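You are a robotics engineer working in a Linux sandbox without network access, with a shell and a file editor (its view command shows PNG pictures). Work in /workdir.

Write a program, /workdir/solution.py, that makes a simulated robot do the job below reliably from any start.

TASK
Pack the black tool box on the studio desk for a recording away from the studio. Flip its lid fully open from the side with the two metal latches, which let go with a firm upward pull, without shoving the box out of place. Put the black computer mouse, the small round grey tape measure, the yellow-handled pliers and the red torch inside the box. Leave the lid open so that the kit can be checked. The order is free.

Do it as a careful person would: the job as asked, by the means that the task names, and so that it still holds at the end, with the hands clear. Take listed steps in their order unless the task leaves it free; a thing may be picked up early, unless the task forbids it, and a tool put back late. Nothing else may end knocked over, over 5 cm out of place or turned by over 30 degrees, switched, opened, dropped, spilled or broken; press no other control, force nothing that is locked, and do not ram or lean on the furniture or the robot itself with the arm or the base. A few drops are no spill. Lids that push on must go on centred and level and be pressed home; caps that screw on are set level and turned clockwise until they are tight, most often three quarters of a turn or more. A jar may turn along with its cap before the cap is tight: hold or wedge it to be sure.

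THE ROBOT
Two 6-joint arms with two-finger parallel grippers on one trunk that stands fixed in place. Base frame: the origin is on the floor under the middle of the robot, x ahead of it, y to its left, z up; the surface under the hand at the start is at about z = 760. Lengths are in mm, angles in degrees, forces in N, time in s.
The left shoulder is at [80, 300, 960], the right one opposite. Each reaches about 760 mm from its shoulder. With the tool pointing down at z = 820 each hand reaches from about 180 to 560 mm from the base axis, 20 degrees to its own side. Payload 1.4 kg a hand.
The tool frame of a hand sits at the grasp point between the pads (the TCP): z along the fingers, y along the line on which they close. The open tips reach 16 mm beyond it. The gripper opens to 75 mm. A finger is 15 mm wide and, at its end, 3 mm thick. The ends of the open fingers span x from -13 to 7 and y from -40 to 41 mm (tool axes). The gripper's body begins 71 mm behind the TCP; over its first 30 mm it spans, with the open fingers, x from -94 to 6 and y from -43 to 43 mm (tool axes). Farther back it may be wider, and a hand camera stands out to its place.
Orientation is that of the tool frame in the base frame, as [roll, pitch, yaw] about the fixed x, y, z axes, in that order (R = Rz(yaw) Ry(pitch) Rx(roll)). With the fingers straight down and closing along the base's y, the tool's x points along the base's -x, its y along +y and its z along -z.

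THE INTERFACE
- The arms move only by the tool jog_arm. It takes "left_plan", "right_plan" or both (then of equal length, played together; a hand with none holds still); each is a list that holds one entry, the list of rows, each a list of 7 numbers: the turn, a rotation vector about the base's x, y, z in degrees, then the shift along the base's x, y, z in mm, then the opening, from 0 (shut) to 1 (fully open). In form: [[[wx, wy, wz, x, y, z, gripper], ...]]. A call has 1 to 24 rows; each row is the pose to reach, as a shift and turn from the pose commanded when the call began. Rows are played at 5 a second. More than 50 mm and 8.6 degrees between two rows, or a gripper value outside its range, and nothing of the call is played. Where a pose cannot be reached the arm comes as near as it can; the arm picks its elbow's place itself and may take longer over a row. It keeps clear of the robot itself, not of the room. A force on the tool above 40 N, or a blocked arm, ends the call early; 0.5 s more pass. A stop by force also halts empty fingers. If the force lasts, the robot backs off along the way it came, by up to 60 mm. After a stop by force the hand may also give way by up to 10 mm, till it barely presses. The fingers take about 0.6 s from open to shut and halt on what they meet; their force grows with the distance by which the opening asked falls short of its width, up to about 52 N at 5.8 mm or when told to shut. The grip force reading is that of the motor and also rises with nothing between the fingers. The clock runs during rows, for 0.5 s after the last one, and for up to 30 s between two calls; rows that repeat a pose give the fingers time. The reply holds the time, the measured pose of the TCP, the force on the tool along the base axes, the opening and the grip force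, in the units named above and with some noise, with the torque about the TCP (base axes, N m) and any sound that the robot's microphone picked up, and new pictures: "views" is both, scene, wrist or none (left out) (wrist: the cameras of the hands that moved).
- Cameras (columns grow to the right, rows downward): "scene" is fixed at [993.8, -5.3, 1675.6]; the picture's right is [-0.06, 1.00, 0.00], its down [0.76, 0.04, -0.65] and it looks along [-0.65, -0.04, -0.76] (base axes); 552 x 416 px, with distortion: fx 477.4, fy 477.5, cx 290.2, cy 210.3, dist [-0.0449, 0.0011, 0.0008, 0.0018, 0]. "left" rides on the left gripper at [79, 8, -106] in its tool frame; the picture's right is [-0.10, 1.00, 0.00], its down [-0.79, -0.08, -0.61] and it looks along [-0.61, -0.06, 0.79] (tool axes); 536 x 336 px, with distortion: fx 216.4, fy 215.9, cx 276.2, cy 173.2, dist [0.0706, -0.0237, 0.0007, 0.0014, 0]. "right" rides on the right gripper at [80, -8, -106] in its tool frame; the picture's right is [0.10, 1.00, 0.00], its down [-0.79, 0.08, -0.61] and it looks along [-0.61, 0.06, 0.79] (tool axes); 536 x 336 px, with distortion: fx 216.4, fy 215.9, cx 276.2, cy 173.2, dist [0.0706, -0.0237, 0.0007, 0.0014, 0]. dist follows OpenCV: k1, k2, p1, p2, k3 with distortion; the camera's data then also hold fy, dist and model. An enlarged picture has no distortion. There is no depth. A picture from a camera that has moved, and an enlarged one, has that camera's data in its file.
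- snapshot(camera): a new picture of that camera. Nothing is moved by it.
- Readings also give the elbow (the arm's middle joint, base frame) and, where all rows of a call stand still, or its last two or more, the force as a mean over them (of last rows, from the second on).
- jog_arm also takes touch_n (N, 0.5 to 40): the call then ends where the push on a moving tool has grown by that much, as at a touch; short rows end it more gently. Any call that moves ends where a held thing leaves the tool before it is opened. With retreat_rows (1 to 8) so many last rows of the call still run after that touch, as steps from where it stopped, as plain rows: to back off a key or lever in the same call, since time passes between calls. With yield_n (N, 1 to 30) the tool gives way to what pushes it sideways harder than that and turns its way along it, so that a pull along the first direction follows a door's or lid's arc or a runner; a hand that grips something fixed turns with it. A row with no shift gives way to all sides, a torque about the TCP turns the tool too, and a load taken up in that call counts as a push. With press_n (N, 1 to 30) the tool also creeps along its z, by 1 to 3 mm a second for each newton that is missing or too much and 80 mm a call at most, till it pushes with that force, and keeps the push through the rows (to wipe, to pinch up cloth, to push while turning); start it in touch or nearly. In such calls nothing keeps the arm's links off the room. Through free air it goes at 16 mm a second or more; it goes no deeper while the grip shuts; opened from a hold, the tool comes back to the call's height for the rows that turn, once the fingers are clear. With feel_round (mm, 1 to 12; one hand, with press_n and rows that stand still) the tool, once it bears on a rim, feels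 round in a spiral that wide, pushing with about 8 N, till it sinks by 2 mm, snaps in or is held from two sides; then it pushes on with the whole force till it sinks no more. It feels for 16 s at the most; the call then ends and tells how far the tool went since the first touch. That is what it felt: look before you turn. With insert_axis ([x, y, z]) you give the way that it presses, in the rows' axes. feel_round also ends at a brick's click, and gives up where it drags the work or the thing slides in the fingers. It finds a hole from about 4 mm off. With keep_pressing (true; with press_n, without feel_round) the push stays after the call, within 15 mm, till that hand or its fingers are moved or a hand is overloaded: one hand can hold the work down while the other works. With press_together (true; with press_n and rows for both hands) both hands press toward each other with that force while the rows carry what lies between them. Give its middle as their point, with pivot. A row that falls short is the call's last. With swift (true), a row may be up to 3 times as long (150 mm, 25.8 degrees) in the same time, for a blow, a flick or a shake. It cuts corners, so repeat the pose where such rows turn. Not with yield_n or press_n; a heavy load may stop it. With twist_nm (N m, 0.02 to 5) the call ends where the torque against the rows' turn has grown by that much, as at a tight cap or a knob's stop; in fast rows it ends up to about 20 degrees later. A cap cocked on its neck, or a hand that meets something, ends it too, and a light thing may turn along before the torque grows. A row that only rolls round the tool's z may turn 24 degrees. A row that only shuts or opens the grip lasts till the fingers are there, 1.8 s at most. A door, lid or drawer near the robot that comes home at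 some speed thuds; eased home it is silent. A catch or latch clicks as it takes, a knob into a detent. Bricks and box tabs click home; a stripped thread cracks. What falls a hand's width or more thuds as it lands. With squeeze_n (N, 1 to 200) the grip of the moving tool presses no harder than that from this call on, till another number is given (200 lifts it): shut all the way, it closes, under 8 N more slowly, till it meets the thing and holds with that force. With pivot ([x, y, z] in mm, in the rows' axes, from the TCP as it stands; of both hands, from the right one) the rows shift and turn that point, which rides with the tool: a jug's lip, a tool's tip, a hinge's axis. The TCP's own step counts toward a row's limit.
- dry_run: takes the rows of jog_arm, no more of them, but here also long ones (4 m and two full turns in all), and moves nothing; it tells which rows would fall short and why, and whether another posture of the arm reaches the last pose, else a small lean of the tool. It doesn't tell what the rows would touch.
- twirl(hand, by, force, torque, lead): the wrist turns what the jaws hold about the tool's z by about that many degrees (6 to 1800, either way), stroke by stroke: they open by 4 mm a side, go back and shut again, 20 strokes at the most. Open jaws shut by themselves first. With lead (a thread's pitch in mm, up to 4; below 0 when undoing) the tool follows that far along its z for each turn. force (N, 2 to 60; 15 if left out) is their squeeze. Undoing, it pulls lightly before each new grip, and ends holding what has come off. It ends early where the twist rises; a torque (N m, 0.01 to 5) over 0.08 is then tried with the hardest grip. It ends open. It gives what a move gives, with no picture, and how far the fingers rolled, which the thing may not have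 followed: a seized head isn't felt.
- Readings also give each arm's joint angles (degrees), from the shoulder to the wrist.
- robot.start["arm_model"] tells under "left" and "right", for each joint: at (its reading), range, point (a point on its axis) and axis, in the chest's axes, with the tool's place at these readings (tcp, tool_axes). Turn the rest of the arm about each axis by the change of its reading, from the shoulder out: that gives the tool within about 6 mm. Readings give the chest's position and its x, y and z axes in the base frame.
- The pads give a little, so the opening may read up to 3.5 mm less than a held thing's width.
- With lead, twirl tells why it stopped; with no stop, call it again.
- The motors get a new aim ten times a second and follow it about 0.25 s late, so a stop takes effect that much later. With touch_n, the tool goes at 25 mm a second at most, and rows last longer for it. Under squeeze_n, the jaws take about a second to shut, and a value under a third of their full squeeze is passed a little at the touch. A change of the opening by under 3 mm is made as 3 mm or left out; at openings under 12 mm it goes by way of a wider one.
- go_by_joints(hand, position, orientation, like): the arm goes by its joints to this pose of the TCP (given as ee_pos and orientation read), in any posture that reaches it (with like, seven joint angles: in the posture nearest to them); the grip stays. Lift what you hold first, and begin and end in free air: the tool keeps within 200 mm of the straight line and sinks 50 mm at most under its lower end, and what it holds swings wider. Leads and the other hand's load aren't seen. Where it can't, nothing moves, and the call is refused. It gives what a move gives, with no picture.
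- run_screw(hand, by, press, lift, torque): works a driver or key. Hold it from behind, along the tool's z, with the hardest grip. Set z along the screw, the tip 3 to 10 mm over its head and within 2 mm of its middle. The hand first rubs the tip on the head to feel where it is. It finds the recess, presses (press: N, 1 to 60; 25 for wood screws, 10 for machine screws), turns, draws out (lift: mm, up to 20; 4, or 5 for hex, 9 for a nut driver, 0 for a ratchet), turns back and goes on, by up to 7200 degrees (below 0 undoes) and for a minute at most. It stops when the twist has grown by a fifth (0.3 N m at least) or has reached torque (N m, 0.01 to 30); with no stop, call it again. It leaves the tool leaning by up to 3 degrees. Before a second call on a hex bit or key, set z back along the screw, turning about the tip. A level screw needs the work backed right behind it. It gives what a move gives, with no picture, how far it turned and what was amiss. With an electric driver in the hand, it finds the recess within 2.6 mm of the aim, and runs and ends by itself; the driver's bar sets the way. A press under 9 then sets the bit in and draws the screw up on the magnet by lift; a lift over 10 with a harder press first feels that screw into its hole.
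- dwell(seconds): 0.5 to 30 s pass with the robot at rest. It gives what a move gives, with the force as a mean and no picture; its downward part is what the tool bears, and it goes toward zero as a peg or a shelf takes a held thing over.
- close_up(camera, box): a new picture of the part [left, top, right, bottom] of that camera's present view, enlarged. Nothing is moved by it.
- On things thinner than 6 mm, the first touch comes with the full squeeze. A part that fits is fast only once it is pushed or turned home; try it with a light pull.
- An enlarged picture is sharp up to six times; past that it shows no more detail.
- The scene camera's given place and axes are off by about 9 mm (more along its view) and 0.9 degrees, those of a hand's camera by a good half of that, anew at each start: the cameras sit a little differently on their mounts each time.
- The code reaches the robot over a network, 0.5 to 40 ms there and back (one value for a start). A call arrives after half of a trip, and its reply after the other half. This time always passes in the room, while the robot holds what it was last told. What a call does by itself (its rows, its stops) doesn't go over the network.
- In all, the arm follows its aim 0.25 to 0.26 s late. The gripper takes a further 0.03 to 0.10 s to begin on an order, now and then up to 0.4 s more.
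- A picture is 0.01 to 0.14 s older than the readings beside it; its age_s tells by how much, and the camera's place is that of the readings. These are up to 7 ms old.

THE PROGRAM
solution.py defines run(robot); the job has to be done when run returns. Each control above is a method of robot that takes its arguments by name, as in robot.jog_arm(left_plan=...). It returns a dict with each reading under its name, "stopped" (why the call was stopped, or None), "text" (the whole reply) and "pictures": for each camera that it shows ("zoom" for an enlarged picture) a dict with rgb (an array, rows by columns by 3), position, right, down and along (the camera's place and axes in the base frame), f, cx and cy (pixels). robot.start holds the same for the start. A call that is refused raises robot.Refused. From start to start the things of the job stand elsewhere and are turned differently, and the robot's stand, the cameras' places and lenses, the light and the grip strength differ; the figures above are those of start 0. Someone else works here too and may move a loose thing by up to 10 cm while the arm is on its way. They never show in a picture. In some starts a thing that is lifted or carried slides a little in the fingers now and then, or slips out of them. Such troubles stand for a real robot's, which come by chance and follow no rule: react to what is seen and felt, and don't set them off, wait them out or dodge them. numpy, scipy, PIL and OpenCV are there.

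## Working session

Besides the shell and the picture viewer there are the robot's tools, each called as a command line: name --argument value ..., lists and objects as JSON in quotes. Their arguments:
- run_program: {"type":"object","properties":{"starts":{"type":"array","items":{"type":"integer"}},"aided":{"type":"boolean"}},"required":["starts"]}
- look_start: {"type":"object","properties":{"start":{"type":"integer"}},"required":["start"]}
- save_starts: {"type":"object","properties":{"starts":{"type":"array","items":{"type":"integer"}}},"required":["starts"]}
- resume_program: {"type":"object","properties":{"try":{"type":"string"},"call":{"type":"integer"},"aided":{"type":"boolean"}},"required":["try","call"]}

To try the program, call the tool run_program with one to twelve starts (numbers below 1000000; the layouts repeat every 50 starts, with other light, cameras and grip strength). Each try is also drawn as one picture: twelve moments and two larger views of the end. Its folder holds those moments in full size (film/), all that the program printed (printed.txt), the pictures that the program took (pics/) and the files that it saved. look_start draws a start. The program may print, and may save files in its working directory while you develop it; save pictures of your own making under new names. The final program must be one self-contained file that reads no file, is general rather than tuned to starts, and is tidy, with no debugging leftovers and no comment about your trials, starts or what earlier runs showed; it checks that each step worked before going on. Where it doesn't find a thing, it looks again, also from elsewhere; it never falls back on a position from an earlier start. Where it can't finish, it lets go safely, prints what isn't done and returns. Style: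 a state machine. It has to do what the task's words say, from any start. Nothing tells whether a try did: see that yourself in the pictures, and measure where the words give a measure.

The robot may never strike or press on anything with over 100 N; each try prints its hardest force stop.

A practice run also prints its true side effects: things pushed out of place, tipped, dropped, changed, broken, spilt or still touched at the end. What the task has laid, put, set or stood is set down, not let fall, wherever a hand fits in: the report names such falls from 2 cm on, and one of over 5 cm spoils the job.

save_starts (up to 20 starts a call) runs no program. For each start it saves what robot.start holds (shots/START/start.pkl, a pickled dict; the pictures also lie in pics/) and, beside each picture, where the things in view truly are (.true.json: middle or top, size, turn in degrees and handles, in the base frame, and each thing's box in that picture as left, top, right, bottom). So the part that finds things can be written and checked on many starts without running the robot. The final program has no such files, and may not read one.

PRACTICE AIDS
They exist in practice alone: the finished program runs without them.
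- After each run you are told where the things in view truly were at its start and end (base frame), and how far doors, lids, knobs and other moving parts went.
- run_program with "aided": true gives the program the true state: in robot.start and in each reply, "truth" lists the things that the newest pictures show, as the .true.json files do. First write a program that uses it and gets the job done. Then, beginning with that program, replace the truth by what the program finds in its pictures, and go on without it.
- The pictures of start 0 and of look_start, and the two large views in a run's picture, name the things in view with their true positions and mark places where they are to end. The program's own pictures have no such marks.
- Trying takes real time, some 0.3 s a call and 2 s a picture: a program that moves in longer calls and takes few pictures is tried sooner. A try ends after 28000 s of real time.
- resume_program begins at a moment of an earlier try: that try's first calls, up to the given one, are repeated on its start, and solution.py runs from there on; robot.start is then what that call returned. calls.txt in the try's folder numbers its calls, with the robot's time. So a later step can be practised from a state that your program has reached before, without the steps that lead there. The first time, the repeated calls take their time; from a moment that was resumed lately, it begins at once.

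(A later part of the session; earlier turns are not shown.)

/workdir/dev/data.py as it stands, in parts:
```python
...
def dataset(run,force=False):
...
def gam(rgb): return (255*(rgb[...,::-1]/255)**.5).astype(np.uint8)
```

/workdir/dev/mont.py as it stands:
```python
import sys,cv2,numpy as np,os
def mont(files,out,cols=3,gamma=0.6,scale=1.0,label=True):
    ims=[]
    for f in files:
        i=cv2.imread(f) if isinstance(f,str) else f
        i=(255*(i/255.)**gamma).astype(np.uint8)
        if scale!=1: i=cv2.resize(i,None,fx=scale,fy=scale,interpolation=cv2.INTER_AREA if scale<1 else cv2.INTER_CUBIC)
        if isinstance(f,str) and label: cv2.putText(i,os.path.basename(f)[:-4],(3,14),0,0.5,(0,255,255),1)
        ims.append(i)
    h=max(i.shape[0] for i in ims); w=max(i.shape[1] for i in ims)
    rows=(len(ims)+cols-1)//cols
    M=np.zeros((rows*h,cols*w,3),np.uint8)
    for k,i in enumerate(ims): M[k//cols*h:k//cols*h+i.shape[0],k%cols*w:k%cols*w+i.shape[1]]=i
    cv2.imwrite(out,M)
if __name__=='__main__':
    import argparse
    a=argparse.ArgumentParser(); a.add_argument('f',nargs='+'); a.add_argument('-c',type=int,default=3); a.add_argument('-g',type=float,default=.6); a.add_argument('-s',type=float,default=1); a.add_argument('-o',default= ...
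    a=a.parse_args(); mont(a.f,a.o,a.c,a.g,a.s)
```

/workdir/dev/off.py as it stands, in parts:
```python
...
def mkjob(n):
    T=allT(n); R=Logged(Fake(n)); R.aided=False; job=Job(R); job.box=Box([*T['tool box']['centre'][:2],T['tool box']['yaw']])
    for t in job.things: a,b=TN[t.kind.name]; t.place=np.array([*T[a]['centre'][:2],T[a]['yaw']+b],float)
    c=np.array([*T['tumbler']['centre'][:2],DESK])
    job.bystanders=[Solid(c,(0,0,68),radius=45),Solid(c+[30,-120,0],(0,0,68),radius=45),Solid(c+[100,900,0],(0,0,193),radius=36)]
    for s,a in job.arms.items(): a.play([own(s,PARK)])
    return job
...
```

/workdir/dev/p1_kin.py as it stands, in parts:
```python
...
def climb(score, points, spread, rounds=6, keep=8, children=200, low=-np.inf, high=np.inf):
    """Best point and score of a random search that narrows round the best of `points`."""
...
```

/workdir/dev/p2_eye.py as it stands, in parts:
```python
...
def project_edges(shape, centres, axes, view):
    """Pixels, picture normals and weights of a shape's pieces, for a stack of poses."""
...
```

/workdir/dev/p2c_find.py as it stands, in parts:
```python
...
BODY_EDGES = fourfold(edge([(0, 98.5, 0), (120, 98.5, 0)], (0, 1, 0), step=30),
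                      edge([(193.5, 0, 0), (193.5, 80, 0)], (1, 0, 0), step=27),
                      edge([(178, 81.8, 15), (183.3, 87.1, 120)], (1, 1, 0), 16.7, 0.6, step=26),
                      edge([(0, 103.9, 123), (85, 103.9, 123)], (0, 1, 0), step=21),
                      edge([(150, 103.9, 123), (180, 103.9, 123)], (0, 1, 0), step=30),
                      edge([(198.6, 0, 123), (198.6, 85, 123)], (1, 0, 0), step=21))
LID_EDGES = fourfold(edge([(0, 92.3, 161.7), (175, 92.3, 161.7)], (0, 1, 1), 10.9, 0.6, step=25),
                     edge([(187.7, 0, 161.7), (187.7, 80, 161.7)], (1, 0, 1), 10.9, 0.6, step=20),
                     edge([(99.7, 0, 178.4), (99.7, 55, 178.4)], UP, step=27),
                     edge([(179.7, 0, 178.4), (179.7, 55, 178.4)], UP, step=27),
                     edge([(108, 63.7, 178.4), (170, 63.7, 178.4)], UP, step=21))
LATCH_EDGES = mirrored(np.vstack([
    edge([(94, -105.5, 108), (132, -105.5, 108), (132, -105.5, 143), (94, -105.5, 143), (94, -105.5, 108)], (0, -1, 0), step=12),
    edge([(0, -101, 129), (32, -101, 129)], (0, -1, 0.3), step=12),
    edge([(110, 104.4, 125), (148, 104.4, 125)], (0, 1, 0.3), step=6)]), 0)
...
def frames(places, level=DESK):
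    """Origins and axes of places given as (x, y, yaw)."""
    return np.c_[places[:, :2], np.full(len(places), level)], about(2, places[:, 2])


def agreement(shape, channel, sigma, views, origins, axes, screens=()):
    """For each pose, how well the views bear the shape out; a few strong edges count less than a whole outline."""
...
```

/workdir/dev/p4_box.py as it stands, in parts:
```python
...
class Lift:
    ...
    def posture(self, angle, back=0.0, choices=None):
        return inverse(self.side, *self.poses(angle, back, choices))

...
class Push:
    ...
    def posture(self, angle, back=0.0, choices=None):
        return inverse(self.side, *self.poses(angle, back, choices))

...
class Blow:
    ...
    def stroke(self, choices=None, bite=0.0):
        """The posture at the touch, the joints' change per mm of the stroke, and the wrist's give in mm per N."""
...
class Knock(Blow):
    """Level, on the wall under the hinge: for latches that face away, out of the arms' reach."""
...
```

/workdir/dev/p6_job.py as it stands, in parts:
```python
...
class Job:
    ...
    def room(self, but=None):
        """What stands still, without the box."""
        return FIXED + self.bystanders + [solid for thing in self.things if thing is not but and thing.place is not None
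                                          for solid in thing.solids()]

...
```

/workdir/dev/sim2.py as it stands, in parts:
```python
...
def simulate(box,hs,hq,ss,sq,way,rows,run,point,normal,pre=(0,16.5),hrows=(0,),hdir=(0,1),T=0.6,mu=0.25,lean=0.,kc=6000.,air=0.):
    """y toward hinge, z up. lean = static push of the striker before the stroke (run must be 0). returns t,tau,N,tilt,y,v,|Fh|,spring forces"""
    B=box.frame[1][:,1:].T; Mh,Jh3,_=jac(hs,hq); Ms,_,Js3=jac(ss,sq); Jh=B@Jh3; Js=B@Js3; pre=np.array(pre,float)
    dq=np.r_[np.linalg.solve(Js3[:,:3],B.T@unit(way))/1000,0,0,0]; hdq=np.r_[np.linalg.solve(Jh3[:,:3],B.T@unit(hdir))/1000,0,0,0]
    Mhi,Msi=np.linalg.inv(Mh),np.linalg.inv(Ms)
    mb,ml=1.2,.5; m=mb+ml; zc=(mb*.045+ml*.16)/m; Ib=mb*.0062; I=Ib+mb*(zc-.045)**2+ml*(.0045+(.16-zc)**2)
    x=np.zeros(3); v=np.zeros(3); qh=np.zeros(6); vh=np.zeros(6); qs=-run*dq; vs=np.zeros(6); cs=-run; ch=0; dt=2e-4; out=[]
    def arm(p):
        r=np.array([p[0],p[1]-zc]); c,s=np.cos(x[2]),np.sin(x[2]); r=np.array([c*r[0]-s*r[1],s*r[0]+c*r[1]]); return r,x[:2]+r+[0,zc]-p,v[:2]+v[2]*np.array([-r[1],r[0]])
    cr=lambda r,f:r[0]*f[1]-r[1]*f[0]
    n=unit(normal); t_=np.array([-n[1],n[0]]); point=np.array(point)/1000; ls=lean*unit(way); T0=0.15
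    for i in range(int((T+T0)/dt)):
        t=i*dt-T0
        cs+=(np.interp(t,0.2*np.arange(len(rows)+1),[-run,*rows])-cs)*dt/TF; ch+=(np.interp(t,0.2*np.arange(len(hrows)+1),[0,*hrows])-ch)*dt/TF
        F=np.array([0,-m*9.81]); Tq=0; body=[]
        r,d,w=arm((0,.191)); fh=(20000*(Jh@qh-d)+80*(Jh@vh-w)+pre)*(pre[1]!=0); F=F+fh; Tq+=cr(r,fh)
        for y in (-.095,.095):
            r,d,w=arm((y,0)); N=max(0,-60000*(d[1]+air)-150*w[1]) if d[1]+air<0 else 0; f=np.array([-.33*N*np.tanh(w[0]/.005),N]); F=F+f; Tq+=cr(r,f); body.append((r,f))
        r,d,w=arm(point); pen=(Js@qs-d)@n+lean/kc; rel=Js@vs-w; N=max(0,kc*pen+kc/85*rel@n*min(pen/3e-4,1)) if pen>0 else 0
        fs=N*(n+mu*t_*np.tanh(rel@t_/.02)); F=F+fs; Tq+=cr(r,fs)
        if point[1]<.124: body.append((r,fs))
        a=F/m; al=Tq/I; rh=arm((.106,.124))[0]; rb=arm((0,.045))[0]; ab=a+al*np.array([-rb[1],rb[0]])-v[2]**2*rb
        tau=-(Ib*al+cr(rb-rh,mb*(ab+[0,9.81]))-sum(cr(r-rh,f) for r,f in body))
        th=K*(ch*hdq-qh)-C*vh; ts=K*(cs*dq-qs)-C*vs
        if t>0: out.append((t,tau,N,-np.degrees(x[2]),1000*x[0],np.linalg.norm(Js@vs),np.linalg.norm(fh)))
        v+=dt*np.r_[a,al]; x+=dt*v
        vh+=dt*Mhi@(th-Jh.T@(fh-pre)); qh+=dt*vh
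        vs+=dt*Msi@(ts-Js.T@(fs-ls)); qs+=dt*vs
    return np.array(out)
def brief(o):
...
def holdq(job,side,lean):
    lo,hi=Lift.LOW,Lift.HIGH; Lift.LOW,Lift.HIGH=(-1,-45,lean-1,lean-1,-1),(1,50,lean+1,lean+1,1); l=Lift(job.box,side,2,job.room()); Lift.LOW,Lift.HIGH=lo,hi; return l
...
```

```bash
cd /workdir; cat dev/feas2.py; cat dev/data.py; cat dev/t31.py; cat shots/16/pics/000_scene.true.json | head -c 3500
```

```text
from p1_kin import *
from feas import allT,thing
import sys,time
def rot(ax,deg):
    a=np.radians(deg); c,s=np.cos(a),np.sin(a); R=np.zeros(a.shape+(3,3)); i,j=(ax+1)%3,(ax+2)%3
    R[...,ax,ax]=1; R[...,i,i]=c; R[...,j,j]=c; R[...,j,i]=s; R[...,i,j]=-s; return R
def boxsol(c,yaw,ang,hollow):
    B=turn(UP,yaw); o=np.array([c[0],c[1],0.]); L=turn(-B[:,0],ang); piv=o+B@[0,106,884]
    S=[Solid(piv+L@B@(np.array(p)-[0,106,884]),h,L@B,r) for p,h,r in [((0,0,905.5),(192,96,13.5),8),((0,0,940),(74,6,8),5)]]
    if hollow: S+=[Solid(o+B@p,h,B) for p,h in [((0,102,822),(200,2,61)),((0,-102,822),(200,2,61)),((198,0,822),(2,104,61)),((-198,0,822),(2,104,61))]]
    else: S+=[Solid(o+B@[0,0,822],(200,106,61),B)]
    return S
def search(score,lo,hi,rng,n=6000,rounds=8,keep=40):
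    lo,hi=np.array(lo,float),np.array(hi,float); x=rng.uniform(lo,hi,(n*4,len(lo))); s=score(x)
    for r in range(rounds):
        b=np.argsort(-s)[:keep]; x,s=x[b],s[b]
        y=np.clip(x[rng.integers(len(x),size=n//4)]+rng.normal(size=(n//4,len(lo)))*(hi-lo)*.1*.75**r*(rng.uniform(size=(n//4,len(lo)))<.6),lo,hi)
        x,s=np.r_[x,y],np.r_[s,score(y)]
    b=s.argmax(); return x[b],s[b]
F=np.diag([-1.,1,-1])
# name: yaw offset, grasp z, lean max, balls(x,y,z,r) about centre, rest height, width
OB={'computer mouse':(90,778,10,[(x,y,0,19) for x in(-37,0,37) for y in(-12,12)],19,63,779,10),
'tape measure':(0,798,15,[(19*np.cos(a),0,19*np.sin(a),16) for a in np.arange(8)*np.pi/4],34,32,794,5),
'torch':(0,779,30,[(x,0,0,19) for x in(-65,-30,0,30,65)],19,36,779,20),
'pliers':(0,775,8,[(-80,-20,0,8),(-80,20,0,8),(0,0,0,8),(80,0,0,8)],8,40,768,15)}
def gap(c,r,W): return np.min([(s.distance(c)-r).min(-1) for s in W],0)
def study(s,ang_grasp=0):
    T=allT(s); c=T['tool box']['centre']; yaw=T['tool box']['yaw']; o=f'{s:2d} {"A" if -135<yaw<-45 else "B" if 45<yaw<135 else "C"} {c[0]:.0f},{c[1]:4.0f},{yaw:4.0f} '
    tum=np.array(T['tumbler']['centre']); dis=[Solid(tum,(0,0,10),radius=45),Solid(tum+[30,-120,0],(0,0,5),radius=55),Solid(tum+[100,900,60],(0,0,75),radius=35),CHEST]
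    B=turn(UP,yaw); rng=np.random.default_rng(0)
    for n,(da,z,ml,balls,rest,w,cz,off) in OB.items():
        balls=np.array(balls,float); t=T[n]; o+=n[:4]+':'
        for S in SIDES:
            def grasp(x,ang):
                G=rot(2,180.*(x[:,0]>0))@rot(0,x[:,2])@rot(1,-x[:,1])@F; gp=np.c_[x[:,3],0*x[:,3],z-cz+0*x[:,3]]
                return G,gp
            def gscore(x,ang):
                G,gp=grasp(x,ang); O=turn(UP,t['yaw']+da); R=O@G; p=gp@O.T+[*t['centre'][:2],cz]
                q=inverse(S,p,R); q2=inverse(S,p+(UP-R[:,:,2])*25,R); sc=np.minimum(joint_room(q),joint_room(q2)+3)*3; m=sc>0
                if m.any():
                    W=[thing(T[k]) for k in OB if k!=n]+dis+boxsol(c,yaw,ang,False); H=hand_balls(min(75,w+28))
                    cc,r=arm_balls(S,q[m],H); sc[m]=np.min([sc[m],gap(cc,r,W),clearance(S,q2[m],H,W),gap(cc[:,8:],r[8:],[DESK_TOP])+8],0)
                return np.minimum(sc,30)
            def pscore(x,out=False):
                G,gp=grasp(x,0); O=B@rot(2,x[:,6])@rot(0,x[:,8])@rot(1,x[:,7]); bc=balls[:,:3]@np.swapaxes(O,1,2)
                h=-(bc[...,2]-balls[:,3]).min(1); fall=h-rest; cen=np.c_[x[:,4:6],764+h]@B.T+[c[0],c[1],0]; bc=bc+cen[:,None]
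                R=O@G; p=cen+np.einsum('nij,nj->ni',O,gp); q=inverse(S,p,R); l=abs((bc-[c[0],c[1],0])@B)
                sc=np.min([joint_room(q)*3,(197-l[...,0]-balls[:,3]).min(1)+3,(101-l[...,1]-balls[:,3]).min(1)+3,(32-fall)],0); m=sc>0
                if m.any():
                    cc,r=arm_balls(S,q[m],hand_balls(min(75,w+12))); sc[m]=np.min([sc[m],gap(cc,r,boxsol(c,yaw,105,True)+dis),gap(cc[:,8:],r[8:],[DESK_TOP])+8],0)
                return np.minimum(sc,30)
            lo=[-1,-40,-ml,-off,-180,-80,-180,-25,-35]; hi=[1,55,ml,off,180,80,180,25,35]
            g0=search(lambda x:gscore(x,0),lo[:4],hi[:4],rng,300,3)[1]; g1=search(lambda x:gscore(x,105),lo[:4],hi[:4],rng,300,3)[1] if g0>0 else -99
            x,p=search(pscore,lo,hi,rng,2500)
            def both(x):
                sc=gscore(x,0); m=sc>-5
                if m.any(): sc[m]=np.minimum(sc[m],pscore(x[m]))
                sc[~m]-=200; return sc
            d=search(both,lo,hi,rng,2000)[1] if g0>0 else -99
            f=lambda v:'%2d'%v if v>0 else ' -'
            o+=f' {S[0]}{f(g0)},{f(g1)},{f(p)},{f(d)}'
        o+='|'
    print(o,flush=True)
if __name__=='__main__':
    for s in sys.argv[1:]: study(int(s))
import pickle,sys,time,os,glob,re
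for f in ('p1_kin.py','p2_eye.py','p2b_cal.py','p2c_find.py','p3_arm.py','p4_box.py'): exec(open('/workdir/dev/'+f).read())
from mont import mont
import json
np.set_printoptions(precision=1,suppress=True,linewidth=200)
def allT(s):
    A={}
    for c in ['left','right','scene']:
        for t in json.load(open(f'/workdir/shots/{s%50}/pics/000_{c}.true.json'))['things']: A[t['name']]=t
    return A
def getviews(run):
    st,log=pickle.load(open(run+'/log.pkl','rb')); V=[]; last=st; T={}
    for i,r in enumerate([st]+[l[2] for l in log]):
        if 'left_ee_pos' in r: last=r
        T.update({t['name']:t for t in r.get('truth',[])})
        for S in SIDES:
            if S in r.get('pictures',{}): v=View(S,{**last,'pictures':r['pictures']}); v.call=i; v.truth=dict(T); V.append(v)
    return V
def dataset(run,force=False):
    run=run if '/' in run else '/workdir/runs/'+run; V=getviews(run); n=len(V) if '015_' in run else 22; f=run+'/cal.pkl'
    if force or not os.path.exists(f):
        cal={s:Calibration() for s in SIDES}; m=calibrate(V[:n],cal)
        for v in V[n:]: v.position,v.axes=cal[v.side].camera(v,cal[v.side].values)
        pickle.dump(([(v.position,v.axes) for v in V],{s:(c.values,c.shift) for s,c in cal.items()},m),open(f,'wb'))
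    P,c,m=pickle.load(open(f,'rb'))
    for v,(p,a) in zip(V,P): v.position,v.axes=p,a
    return V[:n],V[n:],allT(int(re.search(r'start(\d+)',run).group(1))),c
def pix(v,X):
    l=(X-v.position)@v.axes; return (l[...,:2]/np.maximum(l[...,2:],1)*v.focal+v.middle).astype(np.float32)
def gam(rgb): return (255*(rgb[...,::-1]/255)**.5).astype(np.uint8)
from off import *
Arm.width=property(lambda s: max(s.reply[s.side+'_gripper_width'],21))
for n in map(int,sys.argv[1:]):
    job=mkjob(n); os.chdir('/tmp')
    h=Job.hang; c=[0]
    def hang(s,*a): h(s,*a); c[0]+=1; return c[0]>2
    Job.hang=hang
    print(job.unlatch()); print(job.open_lid(), job.robot.n); Job.hang=h
{"time_s": 0.0, "things": [{"name": "tool box lid", "centre": [521.0, 53.0, 927.0], "handles": [[415.0, 58.0, 890.0]], "moves": "turns", "axis": [0.05, 1.0, 0.0], "pivot": [628.0, 48.0, 884.0], "now": -0.0, "shut_open": [0.0, 105.0], "box": [222, 149, 347, 235]}, {"name": "computer mouse", "centre": [575.0, -288.0, 779.0], "size": [63.0, 112.0, 38.0], "yaw": -112.0, "tilt": 0, "foot_top_z": [760.0, 798.0], "box": [362, 239, 391, 259]}, {"name": "tool box", "centre": [522.0, 53.0, 821.0], "size": [400.0, 208.0, 123.0], "yaw": -93.0, "tilt": 0, "foot_top_z": [760.0, 883.0], "box": [222, 189, 339, 258]}, {"name": "tape measure", "centre": [283.0, 50.0, 793.0], "size": [72.0, 32.0, 67.0], "yaw": 47.0, "tilt": 1, "foot_top_z": [760.0, 827.0], "box": [236, 245, 251, 271]}, {"name": "pliers", "centre": [321.0, -333.0, 768.0], "size": [173.0, 40.0, 16.0], "yaw": 122.0, "tilt": 1, "foot_top_z": [758.0, 777.0], "handles": [[336.0, -371.0, 767.0]], "box": [323, 302, 379, 312]}, {"name": "torch", "centre": [298.0, -154.0, 782.0], "size": [167.0, 44.0, 44.0], "yaw": -164.0, "tilt": 0, "foot_top_z": [760.0, 804.0], "handles":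 [[320.0, -147.0, 778.0]], "box": [284, 263, 306, 305]}, {"name": "tumbler", "centre": [540.0, -460.0, 806.0], "size": [80.0, 78.0, 92.0], "yaw": -90.0, "tilt": 0, "foot_top_z": [760.0, 852.0], "box": [408, 252, 436, 289]}, {"name": "notepad", "centre": [430.0, 480.0, 764.0], "size": [210.0, 297.0, 8.0], "yaw": -90.0, "tilt": 0, "foot_top_z": [760.0, 768.0], "box": [144, 159, 222, 220]}, {"name": "mug", "centre": [570.0, -580.0, 807.0], "size": [116.0, 78.0, 95.0], "yaw": -30.0, "tilt": 0, "foot_top_z": [760.0, 855.0], "handles": [[616.0, -607.0, 815.0]], "box": [440, 263, 477, 301]}, {"name": "controller stop key", "centre": [720.0, -302.0, 794.0], "handles": [[720.0, -302.0, 798.0]], "moves": "slides", "axis": [0.0, 0.0, -1.0], "now": -0.0, "shut_open": [0.0, 3.0], "box": [395, 218, 403, 224]}, {"name": "controller undo key", "centre": [720.0, -336.0, 794.0], "handles": [[720.0, -336.0, 798.0]], "moves": "slides", "axis": [0.0, 0.0, -1.0], "now": -0.0, "shut_open": [0.0, 3.0], "box": [405, 222, 413, 229]}, {"name": "controller play key", "centre": [720.0, -268.0, 794.0], "handles": [[720.0, -268.0, 798.0]], "moves": "slides", "axis": [0.0, 0.0, -1.0], "now": -0.0, "shut_open": [0.0, 3.0], "box": [387, 214, 395, 221]}, {"name": "controller bounce key", "centre": [720.0, -370.0, 794.0], "handles": [[720.0, -370.0, 798.0]], "moves": "slides", "axis": [0.0, 0.0, -1.0], "now": -0.0, "shut_open": [0.0, 3.0], "box": [414, 226, 421, 232]}, {"name": "controller record key", "centre": [720.0, -234.0, 794.0], "handles": [[720.0, -234.0, 798.0]], "moves": "slides", "axis": [0.0, 0.0, -1.0], "now": -0.0, "shut_open": [0.0, 3.0]}, {"name": "controller arm key", "centre": [720.0, -200.0, 794.0], "handles": [[720.0, -200.0, 798.0]], "moves": "slides", "axis": [0.0, 0.0, -1.0], "now":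 -0.0, "shut_open": [0.0, 3.0]}, {"name": "water bottle", "centre": [640.0, 440.0, 866.0], "size": [64.0, 64.0, 213.0], "yaw": -90.0, "tilt": 0, "foot_top_z": [760.0, 973.0], "box": [209, 123, 228, 170]}]}
```

```bash
cd /workdir; cat dev/t33.py dev/t35.py; cat runs/032_start19/printed.txt | head -60
```

```text
from sim2 import *
job=mkjob(16); box=job.box
f=Flick(box,'right',job.room()); c=np.array([1,-6,18,-92.]); q,r,g=f.stroke(c); print(g)
for lean in map(int,sys.argv[1:]):
    l=holdq(job,'left',lean); hq=l.posture(0); print('lean',lean,round(l.value))
    for air in (0,.03):
      for hrows,hdir in (((0,),(0,1)),((0,145,0),(0,1)),((20,165,0),(0,1)),((60,0),(-1,0)),((120,0),(-1,0)),((30,170,0),(-1,0)),((30,170,0),(-1,1)),((0,145,0),(-1,.5)),((60,0),(-1,-1)),((60,0),(1,0)),((-50,95,0),(0,1))):
        print('  ',air,hrows,hdir,brief(simulate(box,'left',hq,'right',q,(0.15,1),(80,220,110),70,(-106,127),(0.2,1),pre=(0,16.6),hrows=hrows,hdir=hdir,air=air,T=.5)),flush=True)
from sim2 import *
for n in map(int,sys.argv[1:]):
    job=mkjob(n); box=job.box; o='%d %s %s'%(n,typ(job),box.place[:2])
    for side,arm in job.arms.items():
        l=Lift(box,side,4,job.room())
        if l.value<-15: o+=' | -'; continue
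        f=Flick(box,arm.other.side,job.room()+arm.solids(l.posture(0))); q,r,g=f.stroke()
        if f.value<-50: o+=' | %s x'%side[0]; continue
        s=simulate(box,side,l.posture(0),f.side,q,(0.15,1),(80,220,110),70,(-106,127),(0.2,1),T=0.45)
        o+=' | %s %d f %d %s give %.1f slope %d M %.2f'%(side[0],l.value,f.value,f.choice.round(),g,f.hook(f.choice)[2],np.convolve(s[:,1],np.ones(250)/250,'valid').max())
    print(o,flush=True)
== 0 survey t 0
matches 735 box [527.2  84.7 438.5] 0.6
bystander 95 [ 478.3 -464.2] 0.64
bystander 95 [600.7 442.1] 0.55
bystander 95 [600.3 442.4] 0.54
bystander 95 [ 497.  -578.5] 0.53
bystander 95 [727.6 282.3] 0.41
bystander 95 [642.8 304.7] 0.4
bystander 215 [590.1 435.5] 0.65
bystander 215 [791.6 627.3] 0.49
bystander 215 [540.1 480.3] 0.46
bystander 215 [651.1 298.6] 0.43
bystander 215 [671.5 292. ] 0.39
bystander 215 [636.5 303. ] 0.39
mouse [ 486.7 -211.3  -28. ] 0.64
tape measure [292.2 127.8 146.8] 0.65
torch [ 260.1 -185.8   49. ] 0.72
pliers [ 315.4 -350.8  217.8] 0.79
== 48 unlatch t 84
lift left [ -0.6  -7.9 -10.   -6.1  -1.5] 17 Knock [ -1.7   4.3   8.3 -52.6] 9 give 0.03 rates [-10.9   9.1 -16.1]
bar left 22.1 miss [ 1.4 -1.4  0.4]
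66 hung 23.5 | lid 0.1 z 7 9 box [-1.8 -1.4] 0.0
72 blow (45, -70) rise 13 | lid 0.1 z 8 9 box [-0.6 -2.2] 0.0
90 hung 19 | lid 0.1 z 1 5 box [-1.2 -4.3] 0.0
94 blow (60, -70) rise 8 | lid 0.1 z 2 4 box [ 0.  -5.1] 0.0
103 hung 17.5 | lid 0.0 z 5 1 box [0.6 7.3] 0.0
108 blow (78, -70) rise 11 | lid 0.1 z 1 10 box [5.7 2.2] 0.0
119 hung 20.5 | lid 0.1 z 1 1 box [-1.2  0.8] 0.0
124 blow (78, 0, -70) rise 9 | lid 0.1 z 1 2 box [0.4 3.1] 0.0
132 hung 16 | lid 0.1 z 1 1 box [0. 0.] 0.0
137 blow (78, 40, -70) rise 8 | lid 0.0 z 1 1 box [ 4.9 -4.1] 0.0
153 hung 16 | lid 0.0 z 1 1 box [1.  0.2] 0.0
157 blow (78, 78, -70) rise 8 | lid 0.0 z 1 1 box [-1.8  3.7] 0.0
165 hung 16 | lid 0.1 z 1 1 box [-1.4  1.8] 0.0
170 set back [-2.1 -0.6 -0.2] | lid -0.0 z 1 1 box [-1.4  1.8] 0.0
Traceback (most recent call last):
  File "solution.py", line 1295, in run
    try: _run(robot)
         ~~~~^^^^^^^
  File "solution.py", line 1242, in run
    state = getattr(job, state)()
  File "solution.py", line 1183, in unlatch
    raise Failed("the latches hold")
<run_path>.Failed: the latches hold
```

View /workdir/start0/pics/000_scene.png

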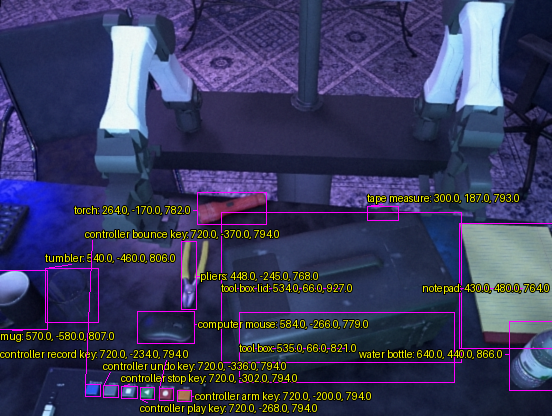

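```bash
cd /workdir/dev; export OMP_NUM_THREADS=1 OPENBLAS_NUM_THREADS=1
sed -i 's|hdq=np.r_\[np.linalg.solve(Jh3\[:,:3\],B.T@unit(hdir))/1000,0,0,0\]|hdq=Jh.T@unit(hdir)/K|' sim2.py
cat > t37.py <<'E'
from sim2 import *
job=mkjob(19); box=job.box
k=Knock(box,'right',job.room()); sq=k.stroke()[0]
for lean in (-8,-22):
    l=holdq(job,'left',lean); hq=l.posture(0); print('lean',lean,round(l.value))
    for hd in ((.53,.85),(.85,.53)):
      for y in (0,10,20,30):
        print('  ',hd,y,brief(simulate(box,'left',hq,'right',sq,(-1,0),(78,-70),70,(104,119),(-1,0),pre=(0,15),hrows=(y,0),hdir=hd,T=.45)),flush=True)
E
python3 t37.py &
cat > t38.py <<'E'
exec(open('/workdir/dev/data.py').read())
ims=[]
for run,pl in (('032_start16',[520.5,67.1,268.5]),('032_start19',[527.2,84.7,78.5])):
    V,W,T,c=dataset(run); sh=np.vstack([BODY_EDGES,LID_EDGES,LATCH_EDGES])
    for v in W:
        p=np.array([pl],float); s0=agreement(sh,'grey',0.6,[v],*frames(p))[0]
        b,s=climb(lambda x:agreement(sh,'grey',1.2,[v],*frames(x)),p,(4,4,1),5,6,80); b,s=climb(lambda x:agreement(sh,'grey',.6,[v],*frames(x)),b[None],(1.5,1.5,.5),5,6,80)
        print(run,v.side,round(s0,2),b-p[0],round(s,2))
        im=gam(v.rgb).copy(); px,_,w=project_edges(sh,*frames(b[None]),v)
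        for u,ww in zip(px[0],w[0]):
            if ww>0 and abs(u).max()<2000: cv2.circle(im,tuple(map(int,u)),1,(0,255,0),-1)
        ims.append(im)
mont(ims,'/workdir/view/v.png',2,1,1)
E
python3 t38.py; wait
```

```text
lean -8 17
   (0.53, 0.85) 0 v 0.60 t 0.26 H 44 Fbar 22 | tau0 1.07 peak 2.36 20ms 2.21 50ms 1.85 bar.3 2.10 bar1 1.95 | tilt -0..6 y -28
   (0.53, 0.85) 10 v 0.60 t 0.25 H 47 Fbar 27 | tau0 1.07 peak 2.95 20ms 2.83 50ms 2.30 bar.3 2.75 bar1 2.55 | tilt 0..15 y -38
   (0.53, 0.85) 20 v 0.60 t 0.25 H 50 Fbar 29 | tau0 1.07 peak 3.24 20ms 3.09 50ms 2.49 bar.3 3.00 bar1 2.80 | tilt 0..23 y -44
   (0.53, 0.85) 30 v 0.60 t 0.24 H 52 Fbar 32 | tau0 1.07 peak 3.49 20ms 3.33 50ms 2.68 bar.3 3.25 bar1 3.05 | tilt 0..26 y -44
   (0.85, 0.53) 0 v 0.60 t 0.26 H 44 Fbar 22 | tau0 1.07 peak 2.36 20ms 2.21 50ms 1.85 bar.3 2.10 bar1 1.95 | tilt -0..6 y -28
   (0.85, 0.53) 10 v 0.60 t 0.25 H 50 Fbar 27 | tau0 1.07 peak 2.93 20ms 2.82 50ms 2.26 bar.3 2.75 bar1 2.55 | tilt 0..11 y -25
   (0.85, 0.53) 20 v 0.60 t 0.24 H 55 Fbar 28 | tau0 1.07 peak 3.15 20ms 3.03 50ms 2.47 bar.3 2.95 bar1 2.75 | tilt 0..21 y -27
   (0.85, 0.53) 30 v 0.59 t 0.23 H 59 Fbar 29 | tau0 1.07 peak 3.34 20ms 3.22 50ms 2.67 bar.3 3.15 bar1 2.95 | tilt 0..29 y -26
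032_start16 right 0.09 [3.1 0.2 0.5] 0.12
032_start16 left 0.09 [-0.8 -4.   1. ] 0.12
032_start16 left 0.05 [ -1.1 -13.9  -3.5] 0.14
032_start16 right 0.0 [0. 0. 0.] 0.0
032_start19 right 0.07 [ 0.1  5.5 -3.1] 0.15
032_start19 left 0.08 [ 0.6 -4.   0.7] 0.13
lean -22 16
   (0.53, 0.85) 0 v 0.60 t 0.26 H 44 Fbar 27 | tau0 1.07 peak 2.76 20ms 2.58 50ms 2.02 bar.3 2.50 bar1 2.30 | tilt -0..8 y -33
   (0.53, 0.85) 10 v 0.60 t 0.26 H 47 Fbar 32 | tau0 1.07 peak 3.31 20ms 3.13 50ms 2.40 bar.3 3.05 bar1 2.80 | tilt 0..16 y -42
   (0.53, 0.85) 20 v 0.60 t 0.25 H 48 Fbar 34 | tau0 1.07 peak 3.57 20ms 3.36 50ms 2.55 bar.3 3.30 bar1 3.05 | tilt 0..21 y -49
   (0.53, 0.85) 30 v 0.60 t 0.25 H 50 Fbar 37 | tau0 1.07 peak 3.81 20ms 3.57 50ms 2.70 bar.3 3.50 bar1 3.25 | tilt 0..23 y -52
   (0.85, 0.53) 0 v 0.60 t 0.26 H 44 Fbar 27 | tau0 1.07 peak 2.76 20ms 2.58 50ms 2.02 bar.3 2.50 bar1 2.30 | tilt -0..8 y -33
   (0.85, 0.53) 10 v 0.60 t 0.25 H 49 Fbar 32 | tau0 1.07 peak 3.32 20ms 3.13 50ms 2.39 bar.3 3.05 bar1 2.80 | tilt 0..12 y -27
   (0.85, 0.53) 20 v 0.60 t 0.24 H 54 Fbar 33 | tau0 1.07 peak 3.52 20ms 3.33 50ms 2.56 bar.3 3.25 bar1 3.00 | tilt 0..18 y -28
   (0.85, 0.53) 30 v 0.59 t 0.24 H 57 Fbar 34 | tau0 1.07 peak 3.70 20ms 3.50 50ms 2.72 bar.3 3.40 bar1 3.20 | tilt 0..25 y -27
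```

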